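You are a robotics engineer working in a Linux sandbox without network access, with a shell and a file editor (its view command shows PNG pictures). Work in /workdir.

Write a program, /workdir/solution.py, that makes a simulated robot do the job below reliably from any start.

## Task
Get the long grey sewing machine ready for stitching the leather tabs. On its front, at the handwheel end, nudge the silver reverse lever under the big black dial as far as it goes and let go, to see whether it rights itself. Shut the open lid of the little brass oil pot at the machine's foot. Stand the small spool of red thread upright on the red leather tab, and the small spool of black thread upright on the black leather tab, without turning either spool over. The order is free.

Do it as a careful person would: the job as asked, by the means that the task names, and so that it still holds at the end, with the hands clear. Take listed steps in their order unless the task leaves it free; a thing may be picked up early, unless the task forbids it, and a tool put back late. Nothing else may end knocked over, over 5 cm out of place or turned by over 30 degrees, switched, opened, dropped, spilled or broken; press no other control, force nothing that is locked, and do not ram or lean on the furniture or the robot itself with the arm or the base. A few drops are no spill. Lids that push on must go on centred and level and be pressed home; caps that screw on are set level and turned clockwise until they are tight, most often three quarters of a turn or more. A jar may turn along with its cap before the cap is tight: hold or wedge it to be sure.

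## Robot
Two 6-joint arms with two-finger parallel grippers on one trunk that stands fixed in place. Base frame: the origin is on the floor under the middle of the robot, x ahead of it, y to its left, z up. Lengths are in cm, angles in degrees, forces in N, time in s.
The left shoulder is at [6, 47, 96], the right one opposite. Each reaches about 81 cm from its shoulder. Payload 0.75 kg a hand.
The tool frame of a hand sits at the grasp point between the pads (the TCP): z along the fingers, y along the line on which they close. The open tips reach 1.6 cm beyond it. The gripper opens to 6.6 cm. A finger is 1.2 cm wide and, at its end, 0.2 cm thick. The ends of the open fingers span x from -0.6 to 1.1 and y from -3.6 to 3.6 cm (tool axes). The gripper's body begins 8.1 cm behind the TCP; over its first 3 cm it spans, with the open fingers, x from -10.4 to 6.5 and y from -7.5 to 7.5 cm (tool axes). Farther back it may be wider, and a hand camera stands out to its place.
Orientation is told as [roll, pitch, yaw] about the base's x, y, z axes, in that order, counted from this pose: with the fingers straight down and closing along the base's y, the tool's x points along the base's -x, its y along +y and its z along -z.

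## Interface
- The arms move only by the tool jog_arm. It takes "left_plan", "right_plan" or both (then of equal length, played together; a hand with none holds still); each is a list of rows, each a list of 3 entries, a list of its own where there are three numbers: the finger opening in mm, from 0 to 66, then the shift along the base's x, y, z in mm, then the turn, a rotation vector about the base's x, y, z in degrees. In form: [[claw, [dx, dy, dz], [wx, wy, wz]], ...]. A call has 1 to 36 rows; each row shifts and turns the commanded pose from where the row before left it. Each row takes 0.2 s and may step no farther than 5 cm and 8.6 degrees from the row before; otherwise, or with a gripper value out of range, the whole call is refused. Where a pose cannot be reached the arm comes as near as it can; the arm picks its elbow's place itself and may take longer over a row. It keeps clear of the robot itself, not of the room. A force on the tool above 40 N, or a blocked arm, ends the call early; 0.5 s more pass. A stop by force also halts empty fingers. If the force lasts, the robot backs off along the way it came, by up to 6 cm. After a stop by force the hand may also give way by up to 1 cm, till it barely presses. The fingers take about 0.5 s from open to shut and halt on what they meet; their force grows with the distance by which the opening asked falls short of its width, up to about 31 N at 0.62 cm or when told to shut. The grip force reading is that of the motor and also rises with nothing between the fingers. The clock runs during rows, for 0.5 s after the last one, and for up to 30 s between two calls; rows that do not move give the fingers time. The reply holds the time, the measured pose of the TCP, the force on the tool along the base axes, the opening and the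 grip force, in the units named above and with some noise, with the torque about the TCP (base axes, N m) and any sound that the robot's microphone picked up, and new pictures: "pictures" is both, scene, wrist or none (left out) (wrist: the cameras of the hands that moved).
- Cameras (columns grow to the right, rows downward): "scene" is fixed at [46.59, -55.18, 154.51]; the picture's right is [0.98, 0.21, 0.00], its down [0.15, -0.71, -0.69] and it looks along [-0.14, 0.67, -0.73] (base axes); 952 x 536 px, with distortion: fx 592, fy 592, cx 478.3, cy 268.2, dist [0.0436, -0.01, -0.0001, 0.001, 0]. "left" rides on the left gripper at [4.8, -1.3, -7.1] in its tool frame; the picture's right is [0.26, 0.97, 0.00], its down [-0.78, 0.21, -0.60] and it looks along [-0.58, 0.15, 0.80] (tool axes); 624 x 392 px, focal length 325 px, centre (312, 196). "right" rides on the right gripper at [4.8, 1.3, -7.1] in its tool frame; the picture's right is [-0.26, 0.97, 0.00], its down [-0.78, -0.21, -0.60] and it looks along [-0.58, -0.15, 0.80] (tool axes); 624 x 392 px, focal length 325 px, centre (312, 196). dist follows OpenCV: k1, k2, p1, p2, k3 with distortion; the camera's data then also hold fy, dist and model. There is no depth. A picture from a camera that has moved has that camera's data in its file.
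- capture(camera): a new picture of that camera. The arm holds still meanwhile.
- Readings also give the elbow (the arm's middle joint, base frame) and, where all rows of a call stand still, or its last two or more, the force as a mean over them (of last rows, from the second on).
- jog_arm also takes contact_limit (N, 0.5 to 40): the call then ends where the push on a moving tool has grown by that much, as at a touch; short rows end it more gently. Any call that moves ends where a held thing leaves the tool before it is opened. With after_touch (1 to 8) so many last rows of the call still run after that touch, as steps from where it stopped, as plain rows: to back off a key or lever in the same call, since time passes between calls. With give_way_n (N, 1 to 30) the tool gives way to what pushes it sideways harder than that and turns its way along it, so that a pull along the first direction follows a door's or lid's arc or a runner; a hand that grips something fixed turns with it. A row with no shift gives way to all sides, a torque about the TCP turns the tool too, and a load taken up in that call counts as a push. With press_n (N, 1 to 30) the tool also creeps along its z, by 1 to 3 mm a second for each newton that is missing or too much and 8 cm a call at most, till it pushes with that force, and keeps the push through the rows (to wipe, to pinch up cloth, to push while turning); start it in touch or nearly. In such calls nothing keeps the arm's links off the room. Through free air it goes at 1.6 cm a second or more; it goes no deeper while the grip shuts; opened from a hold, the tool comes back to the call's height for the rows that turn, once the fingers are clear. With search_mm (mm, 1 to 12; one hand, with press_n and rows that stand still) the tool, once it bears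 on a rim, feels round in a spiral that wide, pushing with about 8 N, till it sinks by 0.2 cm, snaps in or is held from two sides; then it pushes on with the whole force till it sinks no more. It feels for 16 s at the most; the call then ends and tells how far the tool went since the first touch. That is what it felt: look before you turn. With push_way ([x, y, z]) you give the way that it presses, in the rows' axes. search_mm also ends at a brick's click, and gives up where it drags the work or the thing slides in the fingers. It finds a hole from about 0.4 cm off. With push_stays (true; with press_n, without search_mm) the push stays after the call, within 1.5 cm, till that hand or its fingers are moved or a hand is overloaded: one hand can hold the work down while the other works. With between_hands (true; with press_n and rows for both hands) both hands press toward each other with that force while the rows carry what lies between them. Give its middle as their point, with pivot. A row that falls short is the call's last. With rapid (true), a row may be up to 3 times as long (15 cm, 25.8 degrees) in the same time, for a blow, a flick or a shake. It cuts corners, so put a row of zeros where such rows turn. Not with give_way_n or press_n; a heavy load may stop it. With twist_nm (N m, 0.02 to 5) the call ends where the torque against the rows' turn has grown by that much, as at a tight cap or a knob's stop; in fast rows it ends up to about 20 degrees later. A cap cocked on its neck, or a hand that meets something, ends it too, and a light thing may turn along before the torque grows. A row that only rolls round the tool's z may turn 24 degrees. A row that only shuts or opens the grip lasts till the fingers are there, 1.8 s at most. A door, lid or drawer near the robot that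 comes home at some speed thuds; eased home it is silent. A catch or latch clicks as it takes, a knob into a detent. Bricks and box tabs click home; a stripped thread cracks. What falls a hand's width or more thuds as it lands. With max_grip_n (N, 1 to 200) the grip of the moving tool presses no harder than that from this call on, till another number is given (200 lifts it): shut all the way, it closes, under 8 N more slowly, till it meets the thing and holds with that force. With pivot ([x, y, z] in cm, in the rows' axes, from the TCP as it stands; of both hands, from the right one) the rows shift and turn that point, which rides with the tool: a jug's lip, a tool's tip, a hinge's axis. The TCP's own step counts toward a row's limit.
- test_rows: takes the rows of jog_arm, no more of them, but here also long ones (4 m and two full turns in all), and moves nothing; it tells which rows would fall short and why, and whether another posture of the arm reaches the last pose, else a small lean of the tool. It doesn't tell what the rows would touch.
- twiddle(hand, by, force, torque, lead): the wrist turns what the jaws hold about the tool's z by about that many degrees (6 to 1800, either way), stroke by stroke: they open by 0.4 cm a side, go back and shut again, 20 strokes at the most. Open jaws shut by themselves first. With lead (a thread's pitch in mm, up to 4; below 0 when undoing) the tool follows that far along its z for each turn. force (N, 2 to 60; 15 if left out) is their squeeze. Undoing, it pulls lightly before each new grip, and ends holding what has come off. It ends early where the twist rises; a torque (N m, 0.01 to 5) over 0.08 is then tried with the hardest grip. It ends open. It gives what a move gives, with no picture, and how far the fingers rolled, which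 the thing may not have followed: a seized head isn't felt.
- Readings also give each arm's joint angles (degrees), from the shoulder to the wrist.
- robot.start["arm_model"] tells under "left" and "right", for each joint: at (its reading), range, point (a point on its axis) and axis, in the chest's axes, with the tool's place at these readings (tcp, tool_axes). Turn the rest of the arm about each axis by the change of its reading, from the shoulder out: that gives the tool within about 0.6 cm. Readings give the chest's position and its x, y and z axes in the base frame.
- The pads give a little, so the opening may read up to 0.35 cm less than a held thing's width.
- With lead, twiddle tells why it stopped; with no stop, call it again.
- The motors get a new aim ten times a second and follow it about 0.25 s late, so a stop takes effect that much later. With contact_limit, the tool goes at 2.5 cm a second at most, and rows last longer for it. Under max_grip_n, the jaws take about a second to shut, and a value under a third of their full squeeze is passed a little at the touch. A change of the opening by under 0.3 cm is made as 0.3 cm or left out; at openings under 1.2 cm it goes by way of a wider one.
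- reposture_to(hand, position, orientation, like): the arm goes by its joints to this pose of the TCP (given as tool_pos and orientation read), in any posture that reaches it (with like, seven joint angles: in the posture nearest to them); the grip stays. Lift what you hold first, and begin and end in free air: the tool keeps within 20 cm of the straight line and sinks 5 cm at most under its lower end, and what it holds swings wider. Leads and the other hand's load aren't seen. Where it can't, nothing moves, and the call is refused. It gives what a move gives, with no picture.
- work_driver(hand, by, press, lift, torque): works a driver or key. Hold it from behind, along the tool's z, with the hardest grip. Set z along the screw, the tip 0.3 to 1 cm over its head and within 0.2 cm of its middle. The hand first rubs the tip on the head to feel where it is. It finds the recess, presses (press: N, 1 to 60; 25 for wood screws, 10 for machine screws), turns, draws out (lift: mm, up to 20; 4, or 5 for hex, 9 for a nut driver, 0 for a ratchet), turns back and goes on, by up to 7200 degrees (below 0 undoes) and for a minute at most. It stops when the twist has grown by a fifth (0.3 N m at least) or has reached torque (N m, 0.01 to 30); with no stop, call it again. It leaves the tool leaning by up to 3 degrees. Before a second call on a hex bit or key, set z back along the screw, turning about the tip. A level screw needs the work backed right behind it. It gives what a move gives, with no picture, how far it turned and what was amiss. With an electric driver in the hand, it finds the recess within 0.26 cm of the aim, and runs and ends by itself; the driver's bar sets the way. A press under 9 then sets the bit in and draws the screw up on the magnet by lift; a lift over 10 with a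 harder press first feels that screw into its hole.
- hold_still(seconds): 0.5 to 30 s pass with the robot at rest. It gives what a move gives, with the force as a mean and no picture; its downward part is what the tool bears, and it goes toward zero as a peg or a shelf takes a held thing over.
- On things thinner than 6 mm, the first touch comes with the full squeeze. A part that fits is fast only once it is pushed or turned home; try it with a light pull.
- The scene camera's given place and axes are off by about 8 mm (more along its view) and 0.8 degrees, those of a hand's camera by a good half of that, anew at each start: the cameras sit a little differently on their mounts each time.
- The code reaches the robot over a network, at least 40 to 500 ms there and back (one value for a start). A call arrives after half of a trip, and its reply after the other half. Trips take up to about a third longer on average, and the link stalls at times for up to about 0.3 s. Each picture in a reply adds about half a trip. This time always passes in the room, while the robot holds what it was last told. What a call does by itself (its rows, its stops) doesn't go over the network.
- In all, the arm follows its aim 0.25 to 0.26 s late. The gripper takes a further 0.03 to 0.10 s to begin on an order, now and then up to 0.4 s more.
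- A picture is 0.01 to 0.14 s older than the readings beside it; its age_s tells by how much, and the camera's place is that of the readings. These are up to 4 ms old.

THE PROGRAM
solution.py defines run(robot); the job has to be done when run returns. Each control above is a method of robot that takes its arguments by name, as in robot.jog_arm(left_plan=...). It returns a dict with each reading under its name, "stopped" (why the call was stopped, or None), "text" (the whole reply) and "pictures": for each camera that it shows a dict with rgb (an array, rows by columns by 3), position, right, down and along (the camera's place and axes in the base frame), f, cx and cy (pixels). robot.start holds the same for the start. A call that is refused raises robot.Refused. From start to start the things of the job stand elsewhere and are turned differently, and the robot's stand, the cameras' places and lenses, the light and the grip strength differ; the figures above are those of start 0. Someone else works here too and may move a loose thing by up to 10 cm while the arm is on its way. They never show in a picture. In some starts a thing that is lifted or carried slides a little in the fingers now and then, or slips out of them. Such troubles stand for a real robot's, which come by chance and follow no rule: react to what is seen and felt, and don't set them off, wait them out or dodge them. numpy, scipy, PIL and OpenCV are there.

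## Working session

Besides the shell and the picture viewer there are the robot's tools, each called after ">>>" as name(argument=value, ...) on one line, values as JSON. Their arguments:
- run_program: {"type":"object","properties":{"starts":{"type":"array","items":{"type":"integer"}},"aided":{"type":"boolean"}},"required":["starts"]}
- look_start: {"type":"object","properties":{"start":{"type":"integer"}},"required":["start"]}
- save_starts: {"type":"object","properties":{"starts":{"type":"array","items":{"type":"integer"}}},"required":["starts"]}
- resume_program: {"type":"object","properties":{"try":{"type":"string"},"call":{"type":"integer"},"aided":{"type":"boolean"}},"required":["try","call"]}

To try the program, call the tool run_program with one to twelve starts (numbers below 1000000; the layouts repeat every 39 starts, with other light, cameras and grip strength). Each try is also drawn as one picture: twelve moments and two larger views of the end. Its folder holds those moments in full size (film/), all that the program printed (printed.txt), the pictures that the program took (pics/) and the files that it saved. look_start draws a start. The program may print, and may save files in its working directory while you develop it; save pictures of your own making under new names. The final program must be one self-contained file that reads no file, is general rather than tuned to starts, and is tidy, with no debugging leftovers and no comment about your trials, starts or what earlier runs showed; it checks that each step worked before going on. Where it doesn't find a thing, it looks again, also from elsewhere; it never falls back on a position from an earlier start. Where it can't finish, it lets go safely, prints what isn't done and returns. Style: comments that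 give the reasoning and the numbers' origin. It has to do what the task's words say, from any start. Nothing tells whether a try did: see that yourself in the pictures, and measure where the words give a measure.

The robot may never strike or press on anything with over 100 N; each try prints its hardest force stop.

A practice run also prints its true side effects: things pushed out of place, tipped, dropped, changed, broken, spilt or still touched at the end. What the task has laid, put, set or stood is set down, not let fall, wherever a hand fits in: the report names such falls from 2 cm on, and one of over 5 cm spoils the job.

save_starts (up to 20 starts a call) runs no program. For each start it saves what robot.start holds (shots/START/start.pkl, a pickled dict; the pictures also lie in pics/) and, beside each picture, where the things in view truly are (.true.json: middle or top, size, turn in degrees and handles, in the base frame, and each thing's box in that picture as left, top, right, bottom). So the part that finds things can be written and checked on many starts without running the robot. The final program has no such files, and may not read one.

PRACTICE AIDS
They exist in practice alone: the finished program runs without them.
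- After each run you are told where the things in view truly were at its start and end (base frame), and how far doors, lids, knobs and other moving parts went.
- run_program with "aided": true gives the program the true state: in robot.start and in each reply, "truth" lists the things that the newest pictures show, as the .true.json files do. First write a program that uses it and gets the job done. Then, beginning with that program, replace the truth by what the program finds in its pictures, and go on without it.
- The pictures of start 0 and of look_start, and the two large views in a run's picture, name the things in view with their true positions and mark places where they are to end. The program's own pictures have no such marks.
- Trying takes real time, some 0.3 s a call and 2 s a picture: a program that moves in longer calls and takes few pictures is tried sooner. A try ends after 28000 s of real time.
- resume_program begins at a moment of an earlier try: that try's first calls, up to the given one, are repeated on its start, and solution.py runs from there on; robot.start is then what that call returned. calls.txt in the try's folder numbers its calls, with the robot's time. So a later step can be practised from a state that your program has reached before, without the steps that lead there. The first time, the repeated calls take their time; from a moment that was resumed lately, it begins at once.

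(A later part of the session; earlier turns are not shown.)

```bash
cd /workdir; ls dev runs; wc -l dev/p*.py; cat dev/build.sh; cat dev/p1_vision.py
```

```text
dev:
base.py
blk.py
build.sh
camerr.py
e1.py
e2.py
geo.py
geo1.pkl
geo1.py
geo2.py
geo3.py
geo4.py
lay.py
lg.py
mont.py
old_hand.py
p0_debug.py
p1_vision.py
p2_room.py
p3_hand.py
p4_task.py
tab.py
tp.py
tv.py
whl.py
whl2.py
z1.py
z2.py
z3.py
z4.py
z5.py
zoom.py

runs:
003_start0
004_start0
005_start0
006_start0
006_start3
007_start0
007_start1
007_start10
007_start18
007_start5
007_start9
   32 dev/p0_debug.py
  447 dev/p1_vision.py
   89 dev/p2_room.py
  120 dev/p3_hand.py
  342 dev/p4_task.py
 1030 total
#!/bin/sh
cd /workdir; cat dev/p1_vision.py dev/p0_debug.py dev/p2_room.py dev/p3_hand.py dev/p4_task.py > solution.py; python3 -c "import ast;ast.parse(open('solution.py').read())"
"""Ready the sewing machine: try the reverse lever, shut the oil pot, stand the spools on their tabs.

Lengths are in cm and angles in degrees, in the base frame unless said otherwise.

The hands lie some degrees and millimetres from where the motors say, so nothing is reached
for blindly. Each thing is found by fitting its outline in a hand camera's picture; its known
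size gives its distance, and the look is repeated from closer by, where the error no longer tells.
"""
import itertools
from collections import namedtuple

import cv2
import numpy as np
from scipy.ndimage import map_coordinates
from scipy.spatial.transform import Rotation

X, Y, UP = np.eye(3)
DEBUG = []


# ---------------------------------------------------------------------------------------------
# Shapes
# ---------------------------------------------------------------------------------------------

def turn(vector):
    """The rotation matrix of a rotation vector in degrees."""
    return Rotation.from_rotvec(vector, degrees=True).as_matrix()


def turn_between(old, new):
    """The rotation vector, in degrees, that takes the axes `old` to `new`."""
    return Rotation.from_matrix(new @ old.T).as_rotvec(degrees=True)


def unit(vectors):
    return vectors / np.maximum(np.linalg.norm(vectors, axis=-1, keepdims=True), 1e-9)


def ring(middle, axis, radius, count=36):
    """Points on a circle about `axis`."""
    first = unit(np.cross(axis, [0.36, 0.48, 0.8]))
    second = np.cross(unit(axis), first)
    angles = np.linspace(0, 2 * np.pi, count, endpoint=False)[:, None]
    return middle + radius * (np.cos(angles) * first + np.sin(angles) * second)


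def cylinder(one_end, other_end, radius):
    axis = other_end - one_end
    return np.vstack([ring(one_end, axis, radius), ring(other_end, axis, radius)])


def grid(*values):
    return np.array(list(itertools.product(*values)), float)


# A convex body, given by points, that shows higher (sign 1) or lower (sign -1) than its
# surroundings in one layer of a picture. In a list of parts, the earlier ones hide the later.
Part = namedtuple("Part", "points layer sign")

# The sizes below were measured in close pictures; they are the things' own, not places.
# The machine's are told from the table top under the middle of the oil pot. The robot faces the
# machine's front squarely, so x runs into that front and y from the handwheel to the needle.
POT_RADIUS, POT_FOOT, POT_RIM = 2.24, 0.25, 6.5
LID_HINGE = np.array([0.0, 2.56, 6.6])       # the hinge runs along x
LID_OPEN = 110.0
DIAL_FACE = np.array([0.6, 10.86, 10.5])
DIAL_RADIUS, DIAL_DEPTH = 2.68, 1.8
LEVER_PIVOT = np.array([4.7, 11.86, 5.0])    # the lever turns about y, its paddle going down
PADDLE = grid([-2.1, 0.1], [9.96, 13.76], [5.1, 5.45])
LEVER_SWING = 22.0
SPOOL_RADIUS, SPOOL_HEIGHT = 1.4, 4.3
THREAD_RADIUS = 1.28
# Half a spool's profile, as distance from its end and radius; the two halves are alike.
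FLANGE_PROFILE = [(0.0, SPOOL_RADIUS), (0.37, SPOOL_RADIUS), (0.53, 1.0)]
THREAD_PROFILE = [(0.53, 1.0), (0.72, THREAD_RADIUS)]
BORE_RADIUS = 0.29
TAB_LENGTH, TAB_WIDTH, TAB_THICKNESS = 11.0, 6.0, 0.3
FULL_OPEN = 6.6

# A finger, in tool axes, as cross-sections: z, then its span in x, then its span outward
# from the pad. The tip lies 1.6 beyond the TCP, a little to the camera's side of it.
FINGER = [(1.6, (-0.15, 0.85), (0.03, 0.18)),
          (-1.0, (-1.04, 1.36), (0.26, 1.37)),
          (-5.0, (-2.7, 2.3), (0.2, 3.5))]


def finger(side, opening, sections=FINGER):
    """The corners of one finger (side 1 or -1), in tool axes."""
    return np.vstack([grid(span, side * (opening / 2 + np.array(out)), [z])
                      for z, span, out in sections])


def machine_parts(origin):
    return [Part(origin + cylinder(POT_FOOT * UP, POT_RIM * UP, POT_RADIUS), "brass", 1),
            Part(origin + cylinder(DIAL_FACE, DIAL_FACE + DIAL_DEPTH * X, DIAL_RADIUS), "light", -1)]


def spool_parts(foot, axis=UP):
    """Bore, upper flange, thread and lower flange. Red thread is dark in green light, too."""
    circle = ring(0.0, axis, 1.0)

    def from_foot(profile):
        return np.vstack([foot + height * axis + radius * circle for height, radius in profile])

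    def from_top(profile):
        return from_foot([(SPOOL_HEIGHT - depth, radius) for depth, radius in profile])

    return [Part(from_top([(0.0, BORE_RADIUS)]), "light", -1),
            Part(from_top(FLANGE_PROFILE), "light", 1),
            Part(np.vstack([from_top(THREAD_PROFILE), from_foot(THREAD_PROFILE)]), "light", -1),
            Part(from_foot(FLANGE_PROFILE), "light", 1)]


def tab_parts(colour, middle, yaw):
    """The tab as a rectangle with corners rounded by 0.8, its length along `yaw`."""
    corner = 0.8
    shape = np.vstack([ring(point, UP, corner, 16) for point in grid(
        np.array([-1, 1]) * (TAB_LENGTH / 2 - corner), np.array([-1, 1]) * (TAB_WIDTH / 2 - corner),
        [0, -TAB_THICKNESS])])
    points = middle + shape @ turn(yaw * UP).T
    return [Part(points, "red", 1) if colour == "red" else Part(points, "light", -1)]


# ---------------------------------------------------------------------------------------------
# Pictures, and fitting outlines in them
# ---------------------------------------------------------------------------------------------

class Picture:
    """A hand camera's picture, with the camera at `eye` and its right, down, along in `axes`."""

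    def __init__(self, data, eye, axes, pivot):
        self.eye, self.axes, self.pivot = eye, axes, pivot
        self.focal = data["f"]
        self.centre = np.array([data["cx"], data["cy"]]) - 0.5
        rgb = cv2.GaussianBlur(data["rgb"].astype(np.float32), (0, 0), 0.7)
        # Table and machine are near white: the palest sixth of the picture gives exposure and cast.
        palest = rgb.min(axis=2)
        rgb = rgb / rgb[palest >= np.percentile(palest, 84)].mean(axis=0)
        red, green, blue = np.moveaxis(np.log(rgb + 0.06), 2, 0)   # 0.06 damps grain in the dark
        self.layers = {
            "light": rgb[..., 1],
            "shade": green,
            "red": red - green,
            # Brass has green over blue like the yellow table leaf, but red over green as well.
            "brass": green - blue + 1.5 * np.minimum(red - green, 0.25),
        }
        self.hidden = np.zeros(palest.shape, np.uint8)

    def project(self, points, lean=None):
        """Pixels of points; `lean` turns the camera about the TCP by that rotation vector."""
        if lean is not None:
            points = self.pivot + (points - self.pivot) @ turn(lean)
        local = (points - self.eye) @ self.axes.T
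        return local[..., :2] / np.maximum(local[..., 2:], 0.5) * self.focal + self.centre

    def hide(self, points):
        """Leave out what a convex body covers, with a rim for blur and small errors."""
        hull = cv2.convexHull(np.round(self.project(points)).astype(np.int32))
        cv2.fillConvexPoly(self.hidden, hull, 1)
        cv2.polylines(self.hidden, [hull], True, 1, 9)

    def shows(self, pixels):
        height, width = self.hidden.shape
        column, row = np.moveaxis(np.round(pixels).astype(int), -1, 0)
        inside = (column >= 2) & (column < width - 2) & (row >= 2) & (row < height - 2)
        return inside & (self.hidden[row.clip(0, height - 1), column.clip(0, width - 1)] == 0)

    def read(self, layer, pixels):
        return map_coordinates(self.layers[layer], [pixels[..., 1], pixels[..., 0]],
                               order=1, mode="nearest")

    def probe(self, layer, points, lean=None):
        """The layer's values where these points show, masked where they don't."""
        pixels = self.project(points, lean)
        return np.ma.array(self.read(layer, pixels), mask=~self.shows(pixels))

    def rays(self, chosen, step):
        """Directions through every step-th pixel that is chosen and not hidden."""
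        row, column = np.nonzero((chosen & (self.hidden == 0))[::step, ::step])
        flat = (np.c_[column, row] * step - self.centre) / self.focal
        return unit(np.c_[flat, np.ones(len(flat))] @ self.axes)

    def on_level(self, chosen, step, height, farthest):
        """Where those rays meet the level plane at `height`, up to a distance."""
        rays = self.rays(chosen, step)
        length = (height - self.eye[2]) / np.minimum(rays[:, 2], -1e-6)
        return (self.eye + length[:, None] * rays)[(length > 0) & (length < farthest)]


def trace(picture, parts, lean):
    """Samples along the parts' visible outlines, each tied to a point between two corners.

    Gives the corners' indices (into all the parts' points), the share of the way between them,
    the outward normals and the part's number; and for each part the share of it that shows.
    """
    rows, in_view, hulls, offset = [], [], [], 0
    for number, part in enumerate(parts):
        pixels = picture.project(part.points, lean)
        first = cv2.convexHull(pixels.astype(np.float32), returnPoints=False)[:, 0]
        second = np.roll(first, -1)
        edges = pixels[second] - pixels[first]
        lengths = np.linalg.norm(edges, axis=1)
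        normals = unit(edges[:, ::-1] * [1, -1])
        count = int(np.clip(lengths.sum() / 3, 8, 64))
        along = (np.arange(count) + 0.5) / count * lengths.sum()
        edge = np.searchsorted(np.cumsum(lengths), along)
        share = 1 - (np.cumsum(lengths)[edge] - along) / np.maximum(lengths[edge], 1e-9)
        samples = pixels[first[edge]] + share[:, None] * edges[edge]
        free = np.ones(count, bool)
        for corners, outward in hulls:
            free &= ((samples[:, None] - corners) * outward).sum(axis=2).max(axis=1) > 1.5
        keep = free & picture.shows(samples)
        in_view.append(keep.sum() / max(free.sum(), 1))
        rows.append((offset + first[edge][keep], offset + second[edge][keep], share[keep, None],
                     normals[edge][keep], np.full(keep.sum(), number)))
        hulls.append((pixels[first], normals))
        offset += len(part.points)
    return [np.concatenate(column) for column in zip(*rows)], np.array(in_view)


def nearest_edges(picture, part, pixels, normals, reach):
    """For each sample, how far along its normal the part's edge lies, and how strong it is."""
    steps = np.arange(-reach - 1, reach + 1.01, 0.5)
    values = part.sign * picture.read(part.layer, pixels[:, None] + steps[:, None] * normals[:, None])
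    drop, steps = values[:, :-4] - values[:, 4:], steps[2:-2]
    best = (drop * np.exp(-0.7 * (steps / reach) ** 2)).argmax(axis=1).clip(1, len(steps) - 2)
    before, peak, after = (drop[np.arange(len(best)), best + k] for k in (-1, 0, 1))
    bend = np.minimum(before - 2 * peak + after, -1e-6)
    return steps[best] + 0.5 * np.clip(0.5 * (before - after) / bend, -1, 1), peak


# values: the shape's numbers; lean: the hand's turn beyond what was assumed; in_view and
# matched: for each part, the share of its outline that shows, and of that, that lies on an edge.
Fit = namedtuple("Fit", "values lean in_view matched")


def fit_outlines(picture, shape, guess, spread, lean_spread, reach):
    """Adjust the numbers of `shape(values)` till its parts' outlines lie on the picture's edges.

    `spread` is how far each number may be expected to be off, `lean_spread` the same for the
    hand's direction, and `reach` (cm) how far from the outlines edges are sought at first.
    """
    prior = np.r_[np.zeros(3), guess]
    spread = np.r_[np.full(3, lean_spread), spread]
    state = prior.copy()
    distance = np.linalg.norm(shape(guess)[0].points.mean(axis=0) - picture.eye)
    for shrink in (1, 0.8, 0.6, 0.45, 0.3, 0.2, 0.1, 0):
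        window = max(3.0, shrink * reach * picture.focal / distance)
        parts = shape(state[3:])
        (first, second, share, normals, owner), in_view = trace(picture, parts, state[:3])

        def pixels_at(trial):
            points = np.vstack([part.points for part in shape(trial[3:])])
            return picture.project(points[first] * (1 - share) + points[second] * share, trial[:3])

        pixels = pixels_at(state)
        offset, strength = np.zeros((2, len(owner)))
        for number, part in enumerate(parts):
            own = owner == number
            offset[own], strength[own] = nearest_edges(picture, part, pixels[own], normals[own], window)
        slopes = np.stack([((pixels_at(state + step) - pixels) * normals).sum(axis=1) / 1e-3
                           for step in 1e-3 * np.eye(len(state))], axis=1)
        change = np.zeros(len(state))
        for _ in range(4):
            # Faint and far-off edges count little. Neighbours err alike, hence 2 px a sample.
            miss = offset - slopes @ change
            weight = np.clip(strength / 0.15, 0, 1) / (1 + (3 * miss / window) ** 2) / 2.0 ** 2
            change = np.linalg.solve(slopes.T @ (weight[:, None] * slopes) + np.diag(spread ** -2.0),
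                                     slopes.T @ (weight * offset) - (state - prior) / spread ** 2)
        state = state + change
    good = (np.abs(offset - slopes @ change) < 1.5) & (strength > 0.03)
    matched = [good[owner == number].sum() / max((owner == number).sum(), 1) for number in range(len(parts))]
    return Fit(state[3:], state[:3], in_view, np.array(matched))


def best_apart(places, scores, least, apart, count):
    """Indices of the best-scoring places, no two of them closer than `apart`."""
    scores, chosen = np.ma.filled(scores, -np.inf).copy(), []
    while len(chosen) < count and len(scores) and scores.max() > least:
        chosen.append(scores.argmax())
        scores[np.linalg.norm(places - places[chosen[-1]], axis=1) < apart] = -np.inf
    return chosen


# ---------------------------------------------------------------------------------------------
# Finding the things: a few probes score every likely place, then the outlines confirm the best
# ---------------------------------------------------------------------------------------------

def find_camera_shift(picture):
    """How far the camera sits from its given place on the hand, judged by the open fingertips.

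    The picture is in tool axes. Gives the shift and the share of the tips' outlines matched.
    """
    def shape(shift):
        return [Part(finger(side, FULL_OPEN, FINGER[:2]) - shift, "light", -1) for side in (1, -1)]

    (first, second, share, normals, _), _ = trace(picture, shape(np.zeros(3)), None)
    points = np.vstack([part.points for part in shape(np.zeros(3))])
    real = np.maximum(points[first, 2], points[second, 2]) > 0   # not the cut across the finger
    samples = (points[first] * (1 - share) + points[second] * share)[real][::2]
    normals = normals[real][::2]
    shifts = grid(*[np.arange(-1.4, 1.41, 0.1)] * 3)             # the mount errs by 0.35 each way
    pixels = picture.project(samples - shifts[:, None])
    contrast = picture.read("shade", pixels + 3 * normals) - picture.read("shade", pixels - 3 * normals)
    best = shifts[contrast.clip(-0.5, 0.5).mean(axis=1).argmax()]
    for side in (1, -1):
        picture.hide(finger(side, FULL_OPEN, FINGER[1:]) - best)
    fit = fit_outlines(picture, shape, best, np.full(3, 0.5), 0.01, 0.15)
    return fit.values, fit.matched.min()


def fit_machine(picture, guess, spread, lean_spread, reach):
    fit = fit_outlines(picture, machine_parts, guess, np.full(3, spread), lean_spread, reach)
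    return fit if fit.in_view.min() > 0.45 and fit.matched.min() > 0.55 else None


def find_machine(picture, lean_spread):
    """The fit of the brass pot with the black dial beside it, or None."""
    rays = picture.rays(picture.layers["brass"] > 0.75, 3)
    if not len(rays):
        return None
    rays = rays[::1 + len(rays) // 1500]
    middles = (picture.eye + np.geomspace(11, 75, 36)[:, None, None] * rays).reshape(-1, 3)
    origins = middles - 3.4 * UP
    across = unit(np.cross(UP, middles - picture.eye))[:, None]
    inner, outer = (middles[:, None] + offsets[:, :1] * across + offsets[:, 1:] * UP for offsets in
                    (grid([-1.6, 0, 1.6], [-3, -1, 1]), grid([-3.2, 3.2], [-1, 1])))
    pot = picture.probe("brass", inner).clip(0, 0.9).mean(axis=1) - picture.probe("brass", outer).mean(axis=1)
    face = picture.probe("shade", origins[:, None] + ring(DIAL_FACE, X, 1.4, 6))
    wall = picture.probe("shade", origins[:, None] + ring(DIAL_FACE + X, X, 4.0, 8))
    dial = (wall.mean(axis=1) - face.mean(axis=1) - wall.std(axis=1) / 2).clip(-1, 1.2)
    for index in best_apart(origins, pot + dial, 0.7, 2.0, 5):
        fit = fit_machine(picture, origins[index], 3.0, lean_spread, 1.5)
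        if fit:
            return fit
    return None


def spool_scores(picture, feet):
    """How much each place looks like a standing spool: dark thread between white flanges."""
    toward = unit((picture.eye - feet) * [1, 1, 0])
    across = np.cross(UP, toward)

    def shade(offsets):
        offsets = np.array(offsets)
        return picture.probe("shade", feet[:, None] + offsets[:, :1] * toward[:, None]
                             + offsets[:, 1:2] * across[:, None] + offsets[:, 2:] * UP)

    thread = shade([(out, side, height) for out, side in ((1.24, 0), (0.9, 0.85), (0.9, -0.85))
                    for height in (1.5, 2.5)]).max(axis=1)
    top = shade(ring(SPOOL_HEIGHT * UP, UP, 0.9, 6)).min(axis=1)
    foot = shade([(1.35, 0.35, 0.3), (1.35, -0.35, 0.3)]).mean(axis=1)
    sides = shade([(0, 1.9, 2.0), (0, -1.9, 2.0)]).min(axis=1)
    bore = shade([(0, 0, SPOOL_HEIGHT)])[:, 0]
    extras = sum(np.ma.filled(gain.clip(-0.6, 0.6), 0.0) for gain in (foot - thread, sides - thread, top - bore))
    return (top - thread).clip(-1, 0.9) + 0.5 * extras


def thread_colour(picture, foot, lean):
    """'red' or 'black' by the side of the thread that faces the camera; None if it is neither."""
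    toward = unit((picture.eye - foot) * [1, 1, 0])
    points = np.array([foot + THREAD_RADIUS * turn(angle * UP) @ toward + height * UP
                       for angle in (-40, 0, 40) for height in (1.5, 2.0, 2.5)])
    red, brass, light = (np.ma.median(picture.probe(layer, points, lean)) for layer in ("red", "brass", "light"))
    if red is np.ma.masked:
        return None
    return "red" if red > 0.3 else "black" if red < 0.15 and brass < 0.4 and light < 0.55 else None


def fit_spool(picture, colour, guess, lean_spread):
    """The foot of the spool of this colour, if it stands about there; else None."""
    fit = fit_outlines(picture, spool_parts, guess, [2, 2, 0.8], lean_spread, 0.6)
    DEBUG.append((colour, fit.matched, fit.in_view))
    shaped = fit.in_view[1:3].min() > 0.6 and fit.matched[1] > 0.25 and fit.matched[1:].mean() > 0.55
    return fit.values if shaped and thread_colour(picture, fit.values, fit.lean) == colour else None


def fit_held_spool(picture, foot, axis):
    """Foot and axis of the spool in the fingers, from about where it should be; else None."""
    def axis_of(values):
        return turn(np.r_[values[3:], 0]) @ axis

    fit = fit_outlines(picture, lambda values: spool_parts(values[:3], axis_of(values)),
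                       np.r_[foot, 0, 0], [1, 1, 1, 10, 10], 0.01, 0.6)
    DEBUG.append(("held", fit.matched, fit.in_view))
    return (fit.values[:3], axis_of(fit.values)) if fit.matched[1:].mean() > 0.5 else None


def find_spools(picture, table, lean_spread):
    """The feet of the standing spools in the picture, by colour."""
    found = {}
    # Any dark pixel may be the thread's near side, half way up.
    sides = picture.on_level(picture.layers["light"] < 0.6, 2, table + 2.0, 65)
    feet = sides - 2.0 * UP - THREAD_RADIUS * unit((picture.eye - sides) * [1, 1, 0])
    for index in best_apart(feet, spool_scores(picture, feet), 0.9, 2.0, 6):
        colour = thread_colour(picture, feet[index], None)
        if colour and colour not in found:
            foot = fit_spool(picture, colour, feet[index], lean_spread)
            if foot is not None:
                found[colour] = foot
    return found


Tab = namedtuple("Tab", "middle yaw")   # the middle of its upper face; the way its length runs


def fit_tab(picture, colour, guess, lean_spread, least_in_view):
    fit = fit_outlines(picture, lambda values: tab_parts(colour, values[:3], values[3]),
                       np.r_[guess.middle, guess.yaw], [2, 2, 0.6, 15], lean_spread, 1.2)
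    if fit.in_view[0] < least_in_view or fit.matched[0] < 0.6:
        return None
    # Its face must have the colour and be even, which tells it from the bundle of black cords.
    tab = Tab(fit.values[:3], fit.values[3])
    face = tab.middle + grid(np.linspace(-4.6, 4.6, 24), np.linspace(-2.2, 2.2, 12), [0]) @ turn(tab.yaw * UP).T
    red, shade = (picture.probe(layer, face, fit.lean).compressed() for layer in ("red", "shade"))
    if len(red) < 20:
        return None
    grain = np.median(np.abs(np.diff(shade)))
    DEBUG.append((colour, np.median(red), np.median(shade), grain, fit.matched[0], fit.in_view[0]))
    coloured = np.median(red) > 0.25 if colour == "red" else -0.1 < np.median(red) < 0.2 and np.median(shade) < -0.4
    return tab if coloured and grain < 0.05 else None


def find_tab(picture, colour, table, lean_spread):
    """The leather tab of this colour, or None."""
    layer, sign = ("red", 1) if colour == "red" else ("shade", -1)
    likely = picture.layers["red"] > 0.25
    if colour == "black":
        likely = (picture.layers["light"] < 0.6) & (picture.layers["red"] < 0.2)
    middles = picture.on_level(likely, 5, table + TAB_THICKNESS, 55)
    places = np.array([np.r_[middle, yaw] for middle in middles[::1 + len(middles) // 3000]
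                       for yaw in range(0, 180, 15)]).reshape(-1, 4)
    if not len(places):
        return None
    axes = np.transpose(turn(places[:, 3:] * UP), (0, 2, 1))
    # Probes lie about 0.8 within and without the tab's edge. Leather is even; the cords are not.
    inner = grid([-4.6, -2.3, 0, 2.3, 4.6], [-2.1, 0, 2.1], [0])
    outer = np.vstack([grid([-4.5, -1.5, 1.5, 4.5], [-3.9, 3.9], [0]), grid([-6.4, 6.4], [-2, 0, 2], [0])])
    within, without = (sign * picture.probe(layer, places[:, None, :3] + offsets @ axes)
                       for offsets in (inner, outer))
    contrast = (np.ma.median(within, axis=1)[:, None] - without).clip(-0.3, 0.6)
    scores = contrast.sum(axis=1) / len(outer) - np.abs(within - within.mean(axis=1)[:, None]).mean(axis=1)
    for index in best_apart(places[:, :3], scores, 0.12, 3.0, 4):
        tab = fit_tab(picture, colour, Tab(places[index, :3], places[index, 3]), lean_spread, 0.7)
        if tab:
            return tab
    return None
```

```bash
cd /workdir; cat dev/p0_debug.py dev/p2_room.py dev/p3_hand.py
```

```text
import pickle, time
LOG, PICS, NOTES = [], [], []
import io
DBG = io.StringIO()
def dbg(*a):
    print(file=DBG, *[np.round(x, 2).tolist() if isinstance(x, (np.ndarray, float)) else x for x in a])
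TRUE = {}
def truth_line(rep):
    o = []
    for x in rep.get("truth", []):
        if x["name"] in ("reverse lever", "oil reservoir lid"):
            o.append(f"{x['name'][:3]}={x['now']}")
        if x["name"] == "thread spool":
            o.append(f"sp{x['centre']}t{x['tilt']}".replace(" ", ""))
    return " ".join(o)
def dbg_jog(h):
    r = h.reply
    dbg("  jog", h.side[0], len(LOG) - 2, "t", r["time_s"], "tcp", h.tcp, "lag", h.aim - h.tcp, "rot", np.round(turn_between(h.told_axes, h.aim_axes)).astype(int), "F", np.round(h.force).astype(int), "w", h.width,
        "j", np.round(r[h.side + "_joint angles"][4:]).astype(int), r["stopped"] or "", [l for l in r["text"].split("\n") if "sound" in l or "hear" in l] or "", truth_line(r))
def keep_picture(h, reply):
    r = dict(reply); r["pictures"] = {h.side: dict(reply["pictures"][h.side])}
    PICS.append((h.side, r, h.camera_shift, h.lean, len(LOG) - 2, {}))
def tag(**k):
    PICS[-1][-1].update(k)
def dump():
    open('dbg.txt', 'w').write(DBG.getvalue())
    for p in PICS:
        c = p[1]["pictures"][p[0]]
        c["rgb"] = cv2.imencode(".png", c["rgb"])[1]
    pickle.dump(([(s, {k: v for k, v in r.items() if k != "pictures"}) for s, r in LOG], PICS), open("log.pkl", "wb"))


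# ---------------------------------------------------------------------------------------------
# Room for the hand: the arms keep clear of the robot only, so the rest is reckoned here
# ---------------------------------------------------------------------------------------------

FINGERS_DOWN = np.diag([-1.0, 1.0, -1.0])
TIPS = np.array([0.35, 0.0, 1.6])   # the middle of the shut fingertips, in tool axes
HAND_LENGTH = 20.0                  # from the wrist to the TCP, by the arm's model
WRIST_REACH = 58.0                  # upper arm and forearm make 60.6; a straight elbow is weak

# A box between two corners, or, with an axis (0, 1 or 2), the cylinder that fills that box.
Solid = namedtuple("Solid", "low high axis")

MACHINE_SOLIDS = [Solid((2.6, -4.9, 0), (16.2, 17, 8.2), None),       # foot
                  Solid((2.6, -2.9, 0), (16.2, 90, 22.5), None),      # pillar and arm
                  Solid((2.5, -10.8, 11), (13.3, -7.6, 21.8), 1),     # handwheel
                  Solid((4.7, -7.6, 13.2), (11.1, -2.9, 19.6), 1),    # its hub
                  Solid((0.6, 8.1, 7.8), (2.6, 13.6, 13.2), 0)]       # dial
POT_SOLID = Solid((-2.3, -2.3, 0), (2.3, 2.3, 7.0), 2)
OPEN_LID_SOLID = Solid((-2.3, 2.3, 6), (2.3, 4.8, 12.4), None)
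LEVER_SOLID = Solid((-2.1, 8, 4.6), (2.6, 13.8, 5.5), None)
SPOOL_SOLID = Solid((-SPOOL_RADIUS, -SPOOL_RADIUS, 0), (SPOOL_RADIUS, SPOOL_RADIUS, SPOOL_HEIGHT), 2)

# The hand behind its fingers, in tool axes.
HAND_BOXES = [((-3.8, -7.5, -11.5), (2.5, 7.5, -8.1)),       # rails
              ((2.5, -2.8, -9.5), (6.5, 2.8, -6.6)),         # camera
              ((-9.6, -2.3, -14.0), (-3.8, 2.3, -8.9)),      # the housing opposite it
              ((-10.7, -2.3, -13.0), (-9.6, 2.3, -10.6)),    # and that housing's nose
              ((-4.0, -4.0, -23.0), (4.0, 4.0, -11.5))]      # wrist


def pointing(yaw, tilt):
    """Tool axes with the fingers tilted from straight down toward `yaw`, closing level."""
    return turn(yaw * UP) @ turn(-tilt * Y) @ FINGERS_DOWN


def placed(solids, origin):
    return [Solid(origin + solid.low, origin + solid.high, solid.axis) for solid in solids]


def hand_points(opening):
    """Points over the hand's surface, in tool axes, close enough that no spool fits between."""
    points = []
    for low, high in HAND_BOXES:
        box = grid(*[np.linspace(a, b, int((b - a) / 1.8) + 2) for a, b in zip(low, high)])
        points.append(box[((box == low) | (box == high)).any(axis=1)])
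    for side in (1, -1):
        corners = finger(side, opening, FINGER + [(-8.1, *FINGER[-1][1:])]).reshape(-1, 4, 3)
        edges = np.linspace(corners[:-1], corners[1:], 4).reshape(-1, 4, 3)
        points += [edges.reshape(-1, 3), (edges + edges[:, [1, 3, 0, 2]]).reshape(-1, 3) / 2]
    return np.vstack(points)


def clearance(points, solids):
    """The least distance from any of the points to any of the solids; below 0 inside one."""
    least = np.inf
    for low, high, axis in solids:
        offset, half = points - (low + high) / 2, (high - low) / 2
        outside = np.abs(offset) - half
        if axis is not None:
            radial = np.linalg.norm(np.delete(offset, axis, -1), axis=-1) - half[axis - 1]
            outside = np.stack([outside[..., axis], radial], axis=-1)
        distance = np.linalg.norm(outside.clip(0), axis=-1) + outside.max(axis=-1).clip(None, 0)
        least = min(least, distance.min())
    return least


Stance = namedtuple("Stance", "merit room yaw tilt")


def best_stance(shoulder, stops, points, solids, tilt):
    """The best yaw for a hand so tilted, whose TCP has to pass through `stops(yaw, tilt)`.

    Room counts up to 3 cm, well over what the looks leave in doubt. Beyond that, the hand had
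    best point away from its shoulder, where the wrist needs the least turning.
    """
    best = Stance(-np.inf, -np.inf, 0.0, tilt)
    outward = stops(0.0, tilt)[0] - shoulder
    straight = np.degrees(np.arctan2(outward[1], outward[0]))
    for aside in sorted(range(-70, 71, 10), key=abs):
        axes, path = pointing(straight + aside, tilt), stops(straight + aside, tilt)
        stretch = np.linalg.norm(path - HAND_LENGTH * axes[:, 2] - shoulder, axis=1).max() - WRIST_REACH
        cost = 0.015 * abs(aside) + max(stretch + 2, 0) / 4
        if stretch > 1.5 or 3.0 - cost <= best.merit:
            continue
        room = clearance(path[:, None] + points @ axes.T, solids)
        best = max(best, Stance(min(room, 3.0) - cost, room, straight + aside, tilt))
    return best


# ---------------------------------------------------------------------------------------------
# The hands
# ---------------------------------------------------------------------------------------------

class Trouble(Exception):
    """A step cannot go on; the text says why."""


class Hand:
    """One arm with its camera. Axes given to it and taken from it are the hand's true ones."""

    def __init__(self, robot, side):
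        self.robot, self.side = robot, side
        start = robot.start
        self.shoulder = np.add(start["chest position"], start["arm_model"][side]["point"][1])
        self.lean = np.eye(3)           # from the axes that the motors tell to the true ones
        self.lean_spread = 3.0          # how well that is known: 2 to 6 degrees to begin with
        self.camera_shift, self.camera_match = np.zeros(3), 0.0
        self.palest = None
        self.opening = FULL_OPEN
        self.note(start)
        self.aim, self.aim_axes = self.tcp, self.told_axes
        self.picture_in(start)

    def note(self, reply):
        LOG.append((self.side, reply))  # DEBUG
        self.reply = reply
        self.tcp = np.array(reply[self.side + "_tool_pos"], float)
        angles = reply[self.side + "_orientation"]
        self.told_axes = Rotation.from_euler("xyz", angles, degrees=True).as_matrix() @ FINGERS_DOWN
        self.width = reply[self.side + "_gripper_width"]
        self.force = np.array(reply[self.side + "_wrist_force"], float)

    @property
    def axes(self):
        return self.told_axes @ self.lean

    @property
    def tips(self):
        return self.tcp + self.axes @ TIPS

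    def picture_in(self, reply):
        data = reply["pictures"][self.side]
        eye = self.told_axes.T @ (data["position"] - self.tcp)
        view = np.array([data["right"], data["down"], data["along"]]) @ self.told_axes
        if self.camera_match < 0.85 and self.width > FULL_OPEN - 0.1:
            # The fingers stay dark while the ground behind them changes, so the palest value
            # that each pixel has had shows them best.
            self.palest = data["rgb"] if self.palest is None else np.maximum(self.palest, data["rgb"])
            shift, match = find_camera_shift(Picture(dict(data, rgb=self.palest), eye, view, np.zeros(3)))
            if match > self.camera_match:
                self.camera_shift, self.camera_match = shift, match
            dbg(self.side, "camera", shift, match)
        picture = Picture(data, self.tcp + self.axes @ (eye + self.camera_shift), view @ self.axes.T, self.tcp)
        for side in (1, -1):
            picture.hide(self.tcp + finger(side, self.width) @ self.axes.T)
        keep_picture(self, reply)  # DEBUG
        return picture

    def look(self):
        # A resting row, unlike capture, brings the hand's pose along with the picture.
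        self.play(self.rest_rows(1), pictures="wrist")
        return self.picture_in(self.reply)

    def learn_lean(self, fit):
        self.lean = self.told_axes.T @ turn(fit.lean) @ self.axes
        self.lean_spread = 1.5

    def play(self, rows, **options):
        """Run rows, 36 to a call."""
        for first in range(0, len(rows), 36):
            self.note(self.robot.jog_arm(**{self.side + "_plan": rows[first:first + 36]}, **options))
            dbg_jog(self)
            if self.reply["stopped"]:
                self.aim, self.aim_axes = self.tcp, self.told_axes
                raise Trouble(f"the {self.side} hand was stopped ({self.reply['stopped']})")

    def rows_to(self, position, axes=None, step=3.0):
        """Rows for a straight move of the commanded pose, `step` cm and 6 degrees at most each."""
        told = self.aim_axes if axes is None else axes @ self.lean.T
        shift, rotation = position - self.aim, turn_between(self.aim_axes, told)
        count = int(max(1, np.ceil(np.linalg.norm(shift) / step), np.ceil(np.linalg.norm(rotation) / 6)))
        self.aim, self.aim_axes = np.array(position, float), told
        return [[10 * self.opening, (10 * shift / count).tolist(), (rotation / count).tolist()]] * count

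    def rest_rows(self, count):
        return [[10 * self.opening, [0, 0, 0], [0, 0, 0]]] * count

    def go(self, position, axes=None, step=3.0):
        self.play(self.rows_to(position, axes, step))

    def settle(self, position, within, axes=None):
        """Bring the hand itself there: the soft joints trail, so the command moves by the miss."""
        for _ in range(4):
            miss = position - self.tcp
            if np.linalg.norm(miss) < within:
                return
            if np.linalg.norm(self.aim - self.tcp) > 4.0:   # friction alone holds back 2.5 at most
                raise Trouble(f"something holds the {self.side} hand back")
            # Sticking joints come loose with a jerk, so the command goes a little short.
            self.go(self.aim + miss - 0.08 * unit(miss), axes, step=0.8)

    def press_down(self, step, beyond, lowest):
        """Sink till the command has gone `beyond` cm farther without the hand; False if it sinks
        to the height `lowest` instead. The arm yields 9 N a cm, and unlike the force reading,
        the stalling is not blurred by the joints' friction."""
        height, command = self.tcp[2], min(self.aim[2], self.tcp[2] - 0.3)
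        while self.tcp[2] > lowest:
            if command - self.aim[2] > beyond - 0.01 or self.force[2] > 32:   # calls end at 40 N
                return True
            self.go(self.aim - step * UP, step=0.25)
            if self.tcp[2] < height - 0.1:
                height, command = self.tcp[2], self.aim[2]
        return False

    def grip(self, opening, **options):
        self.opening = opening
        self.play(self.rest_rows(1), **options)
```

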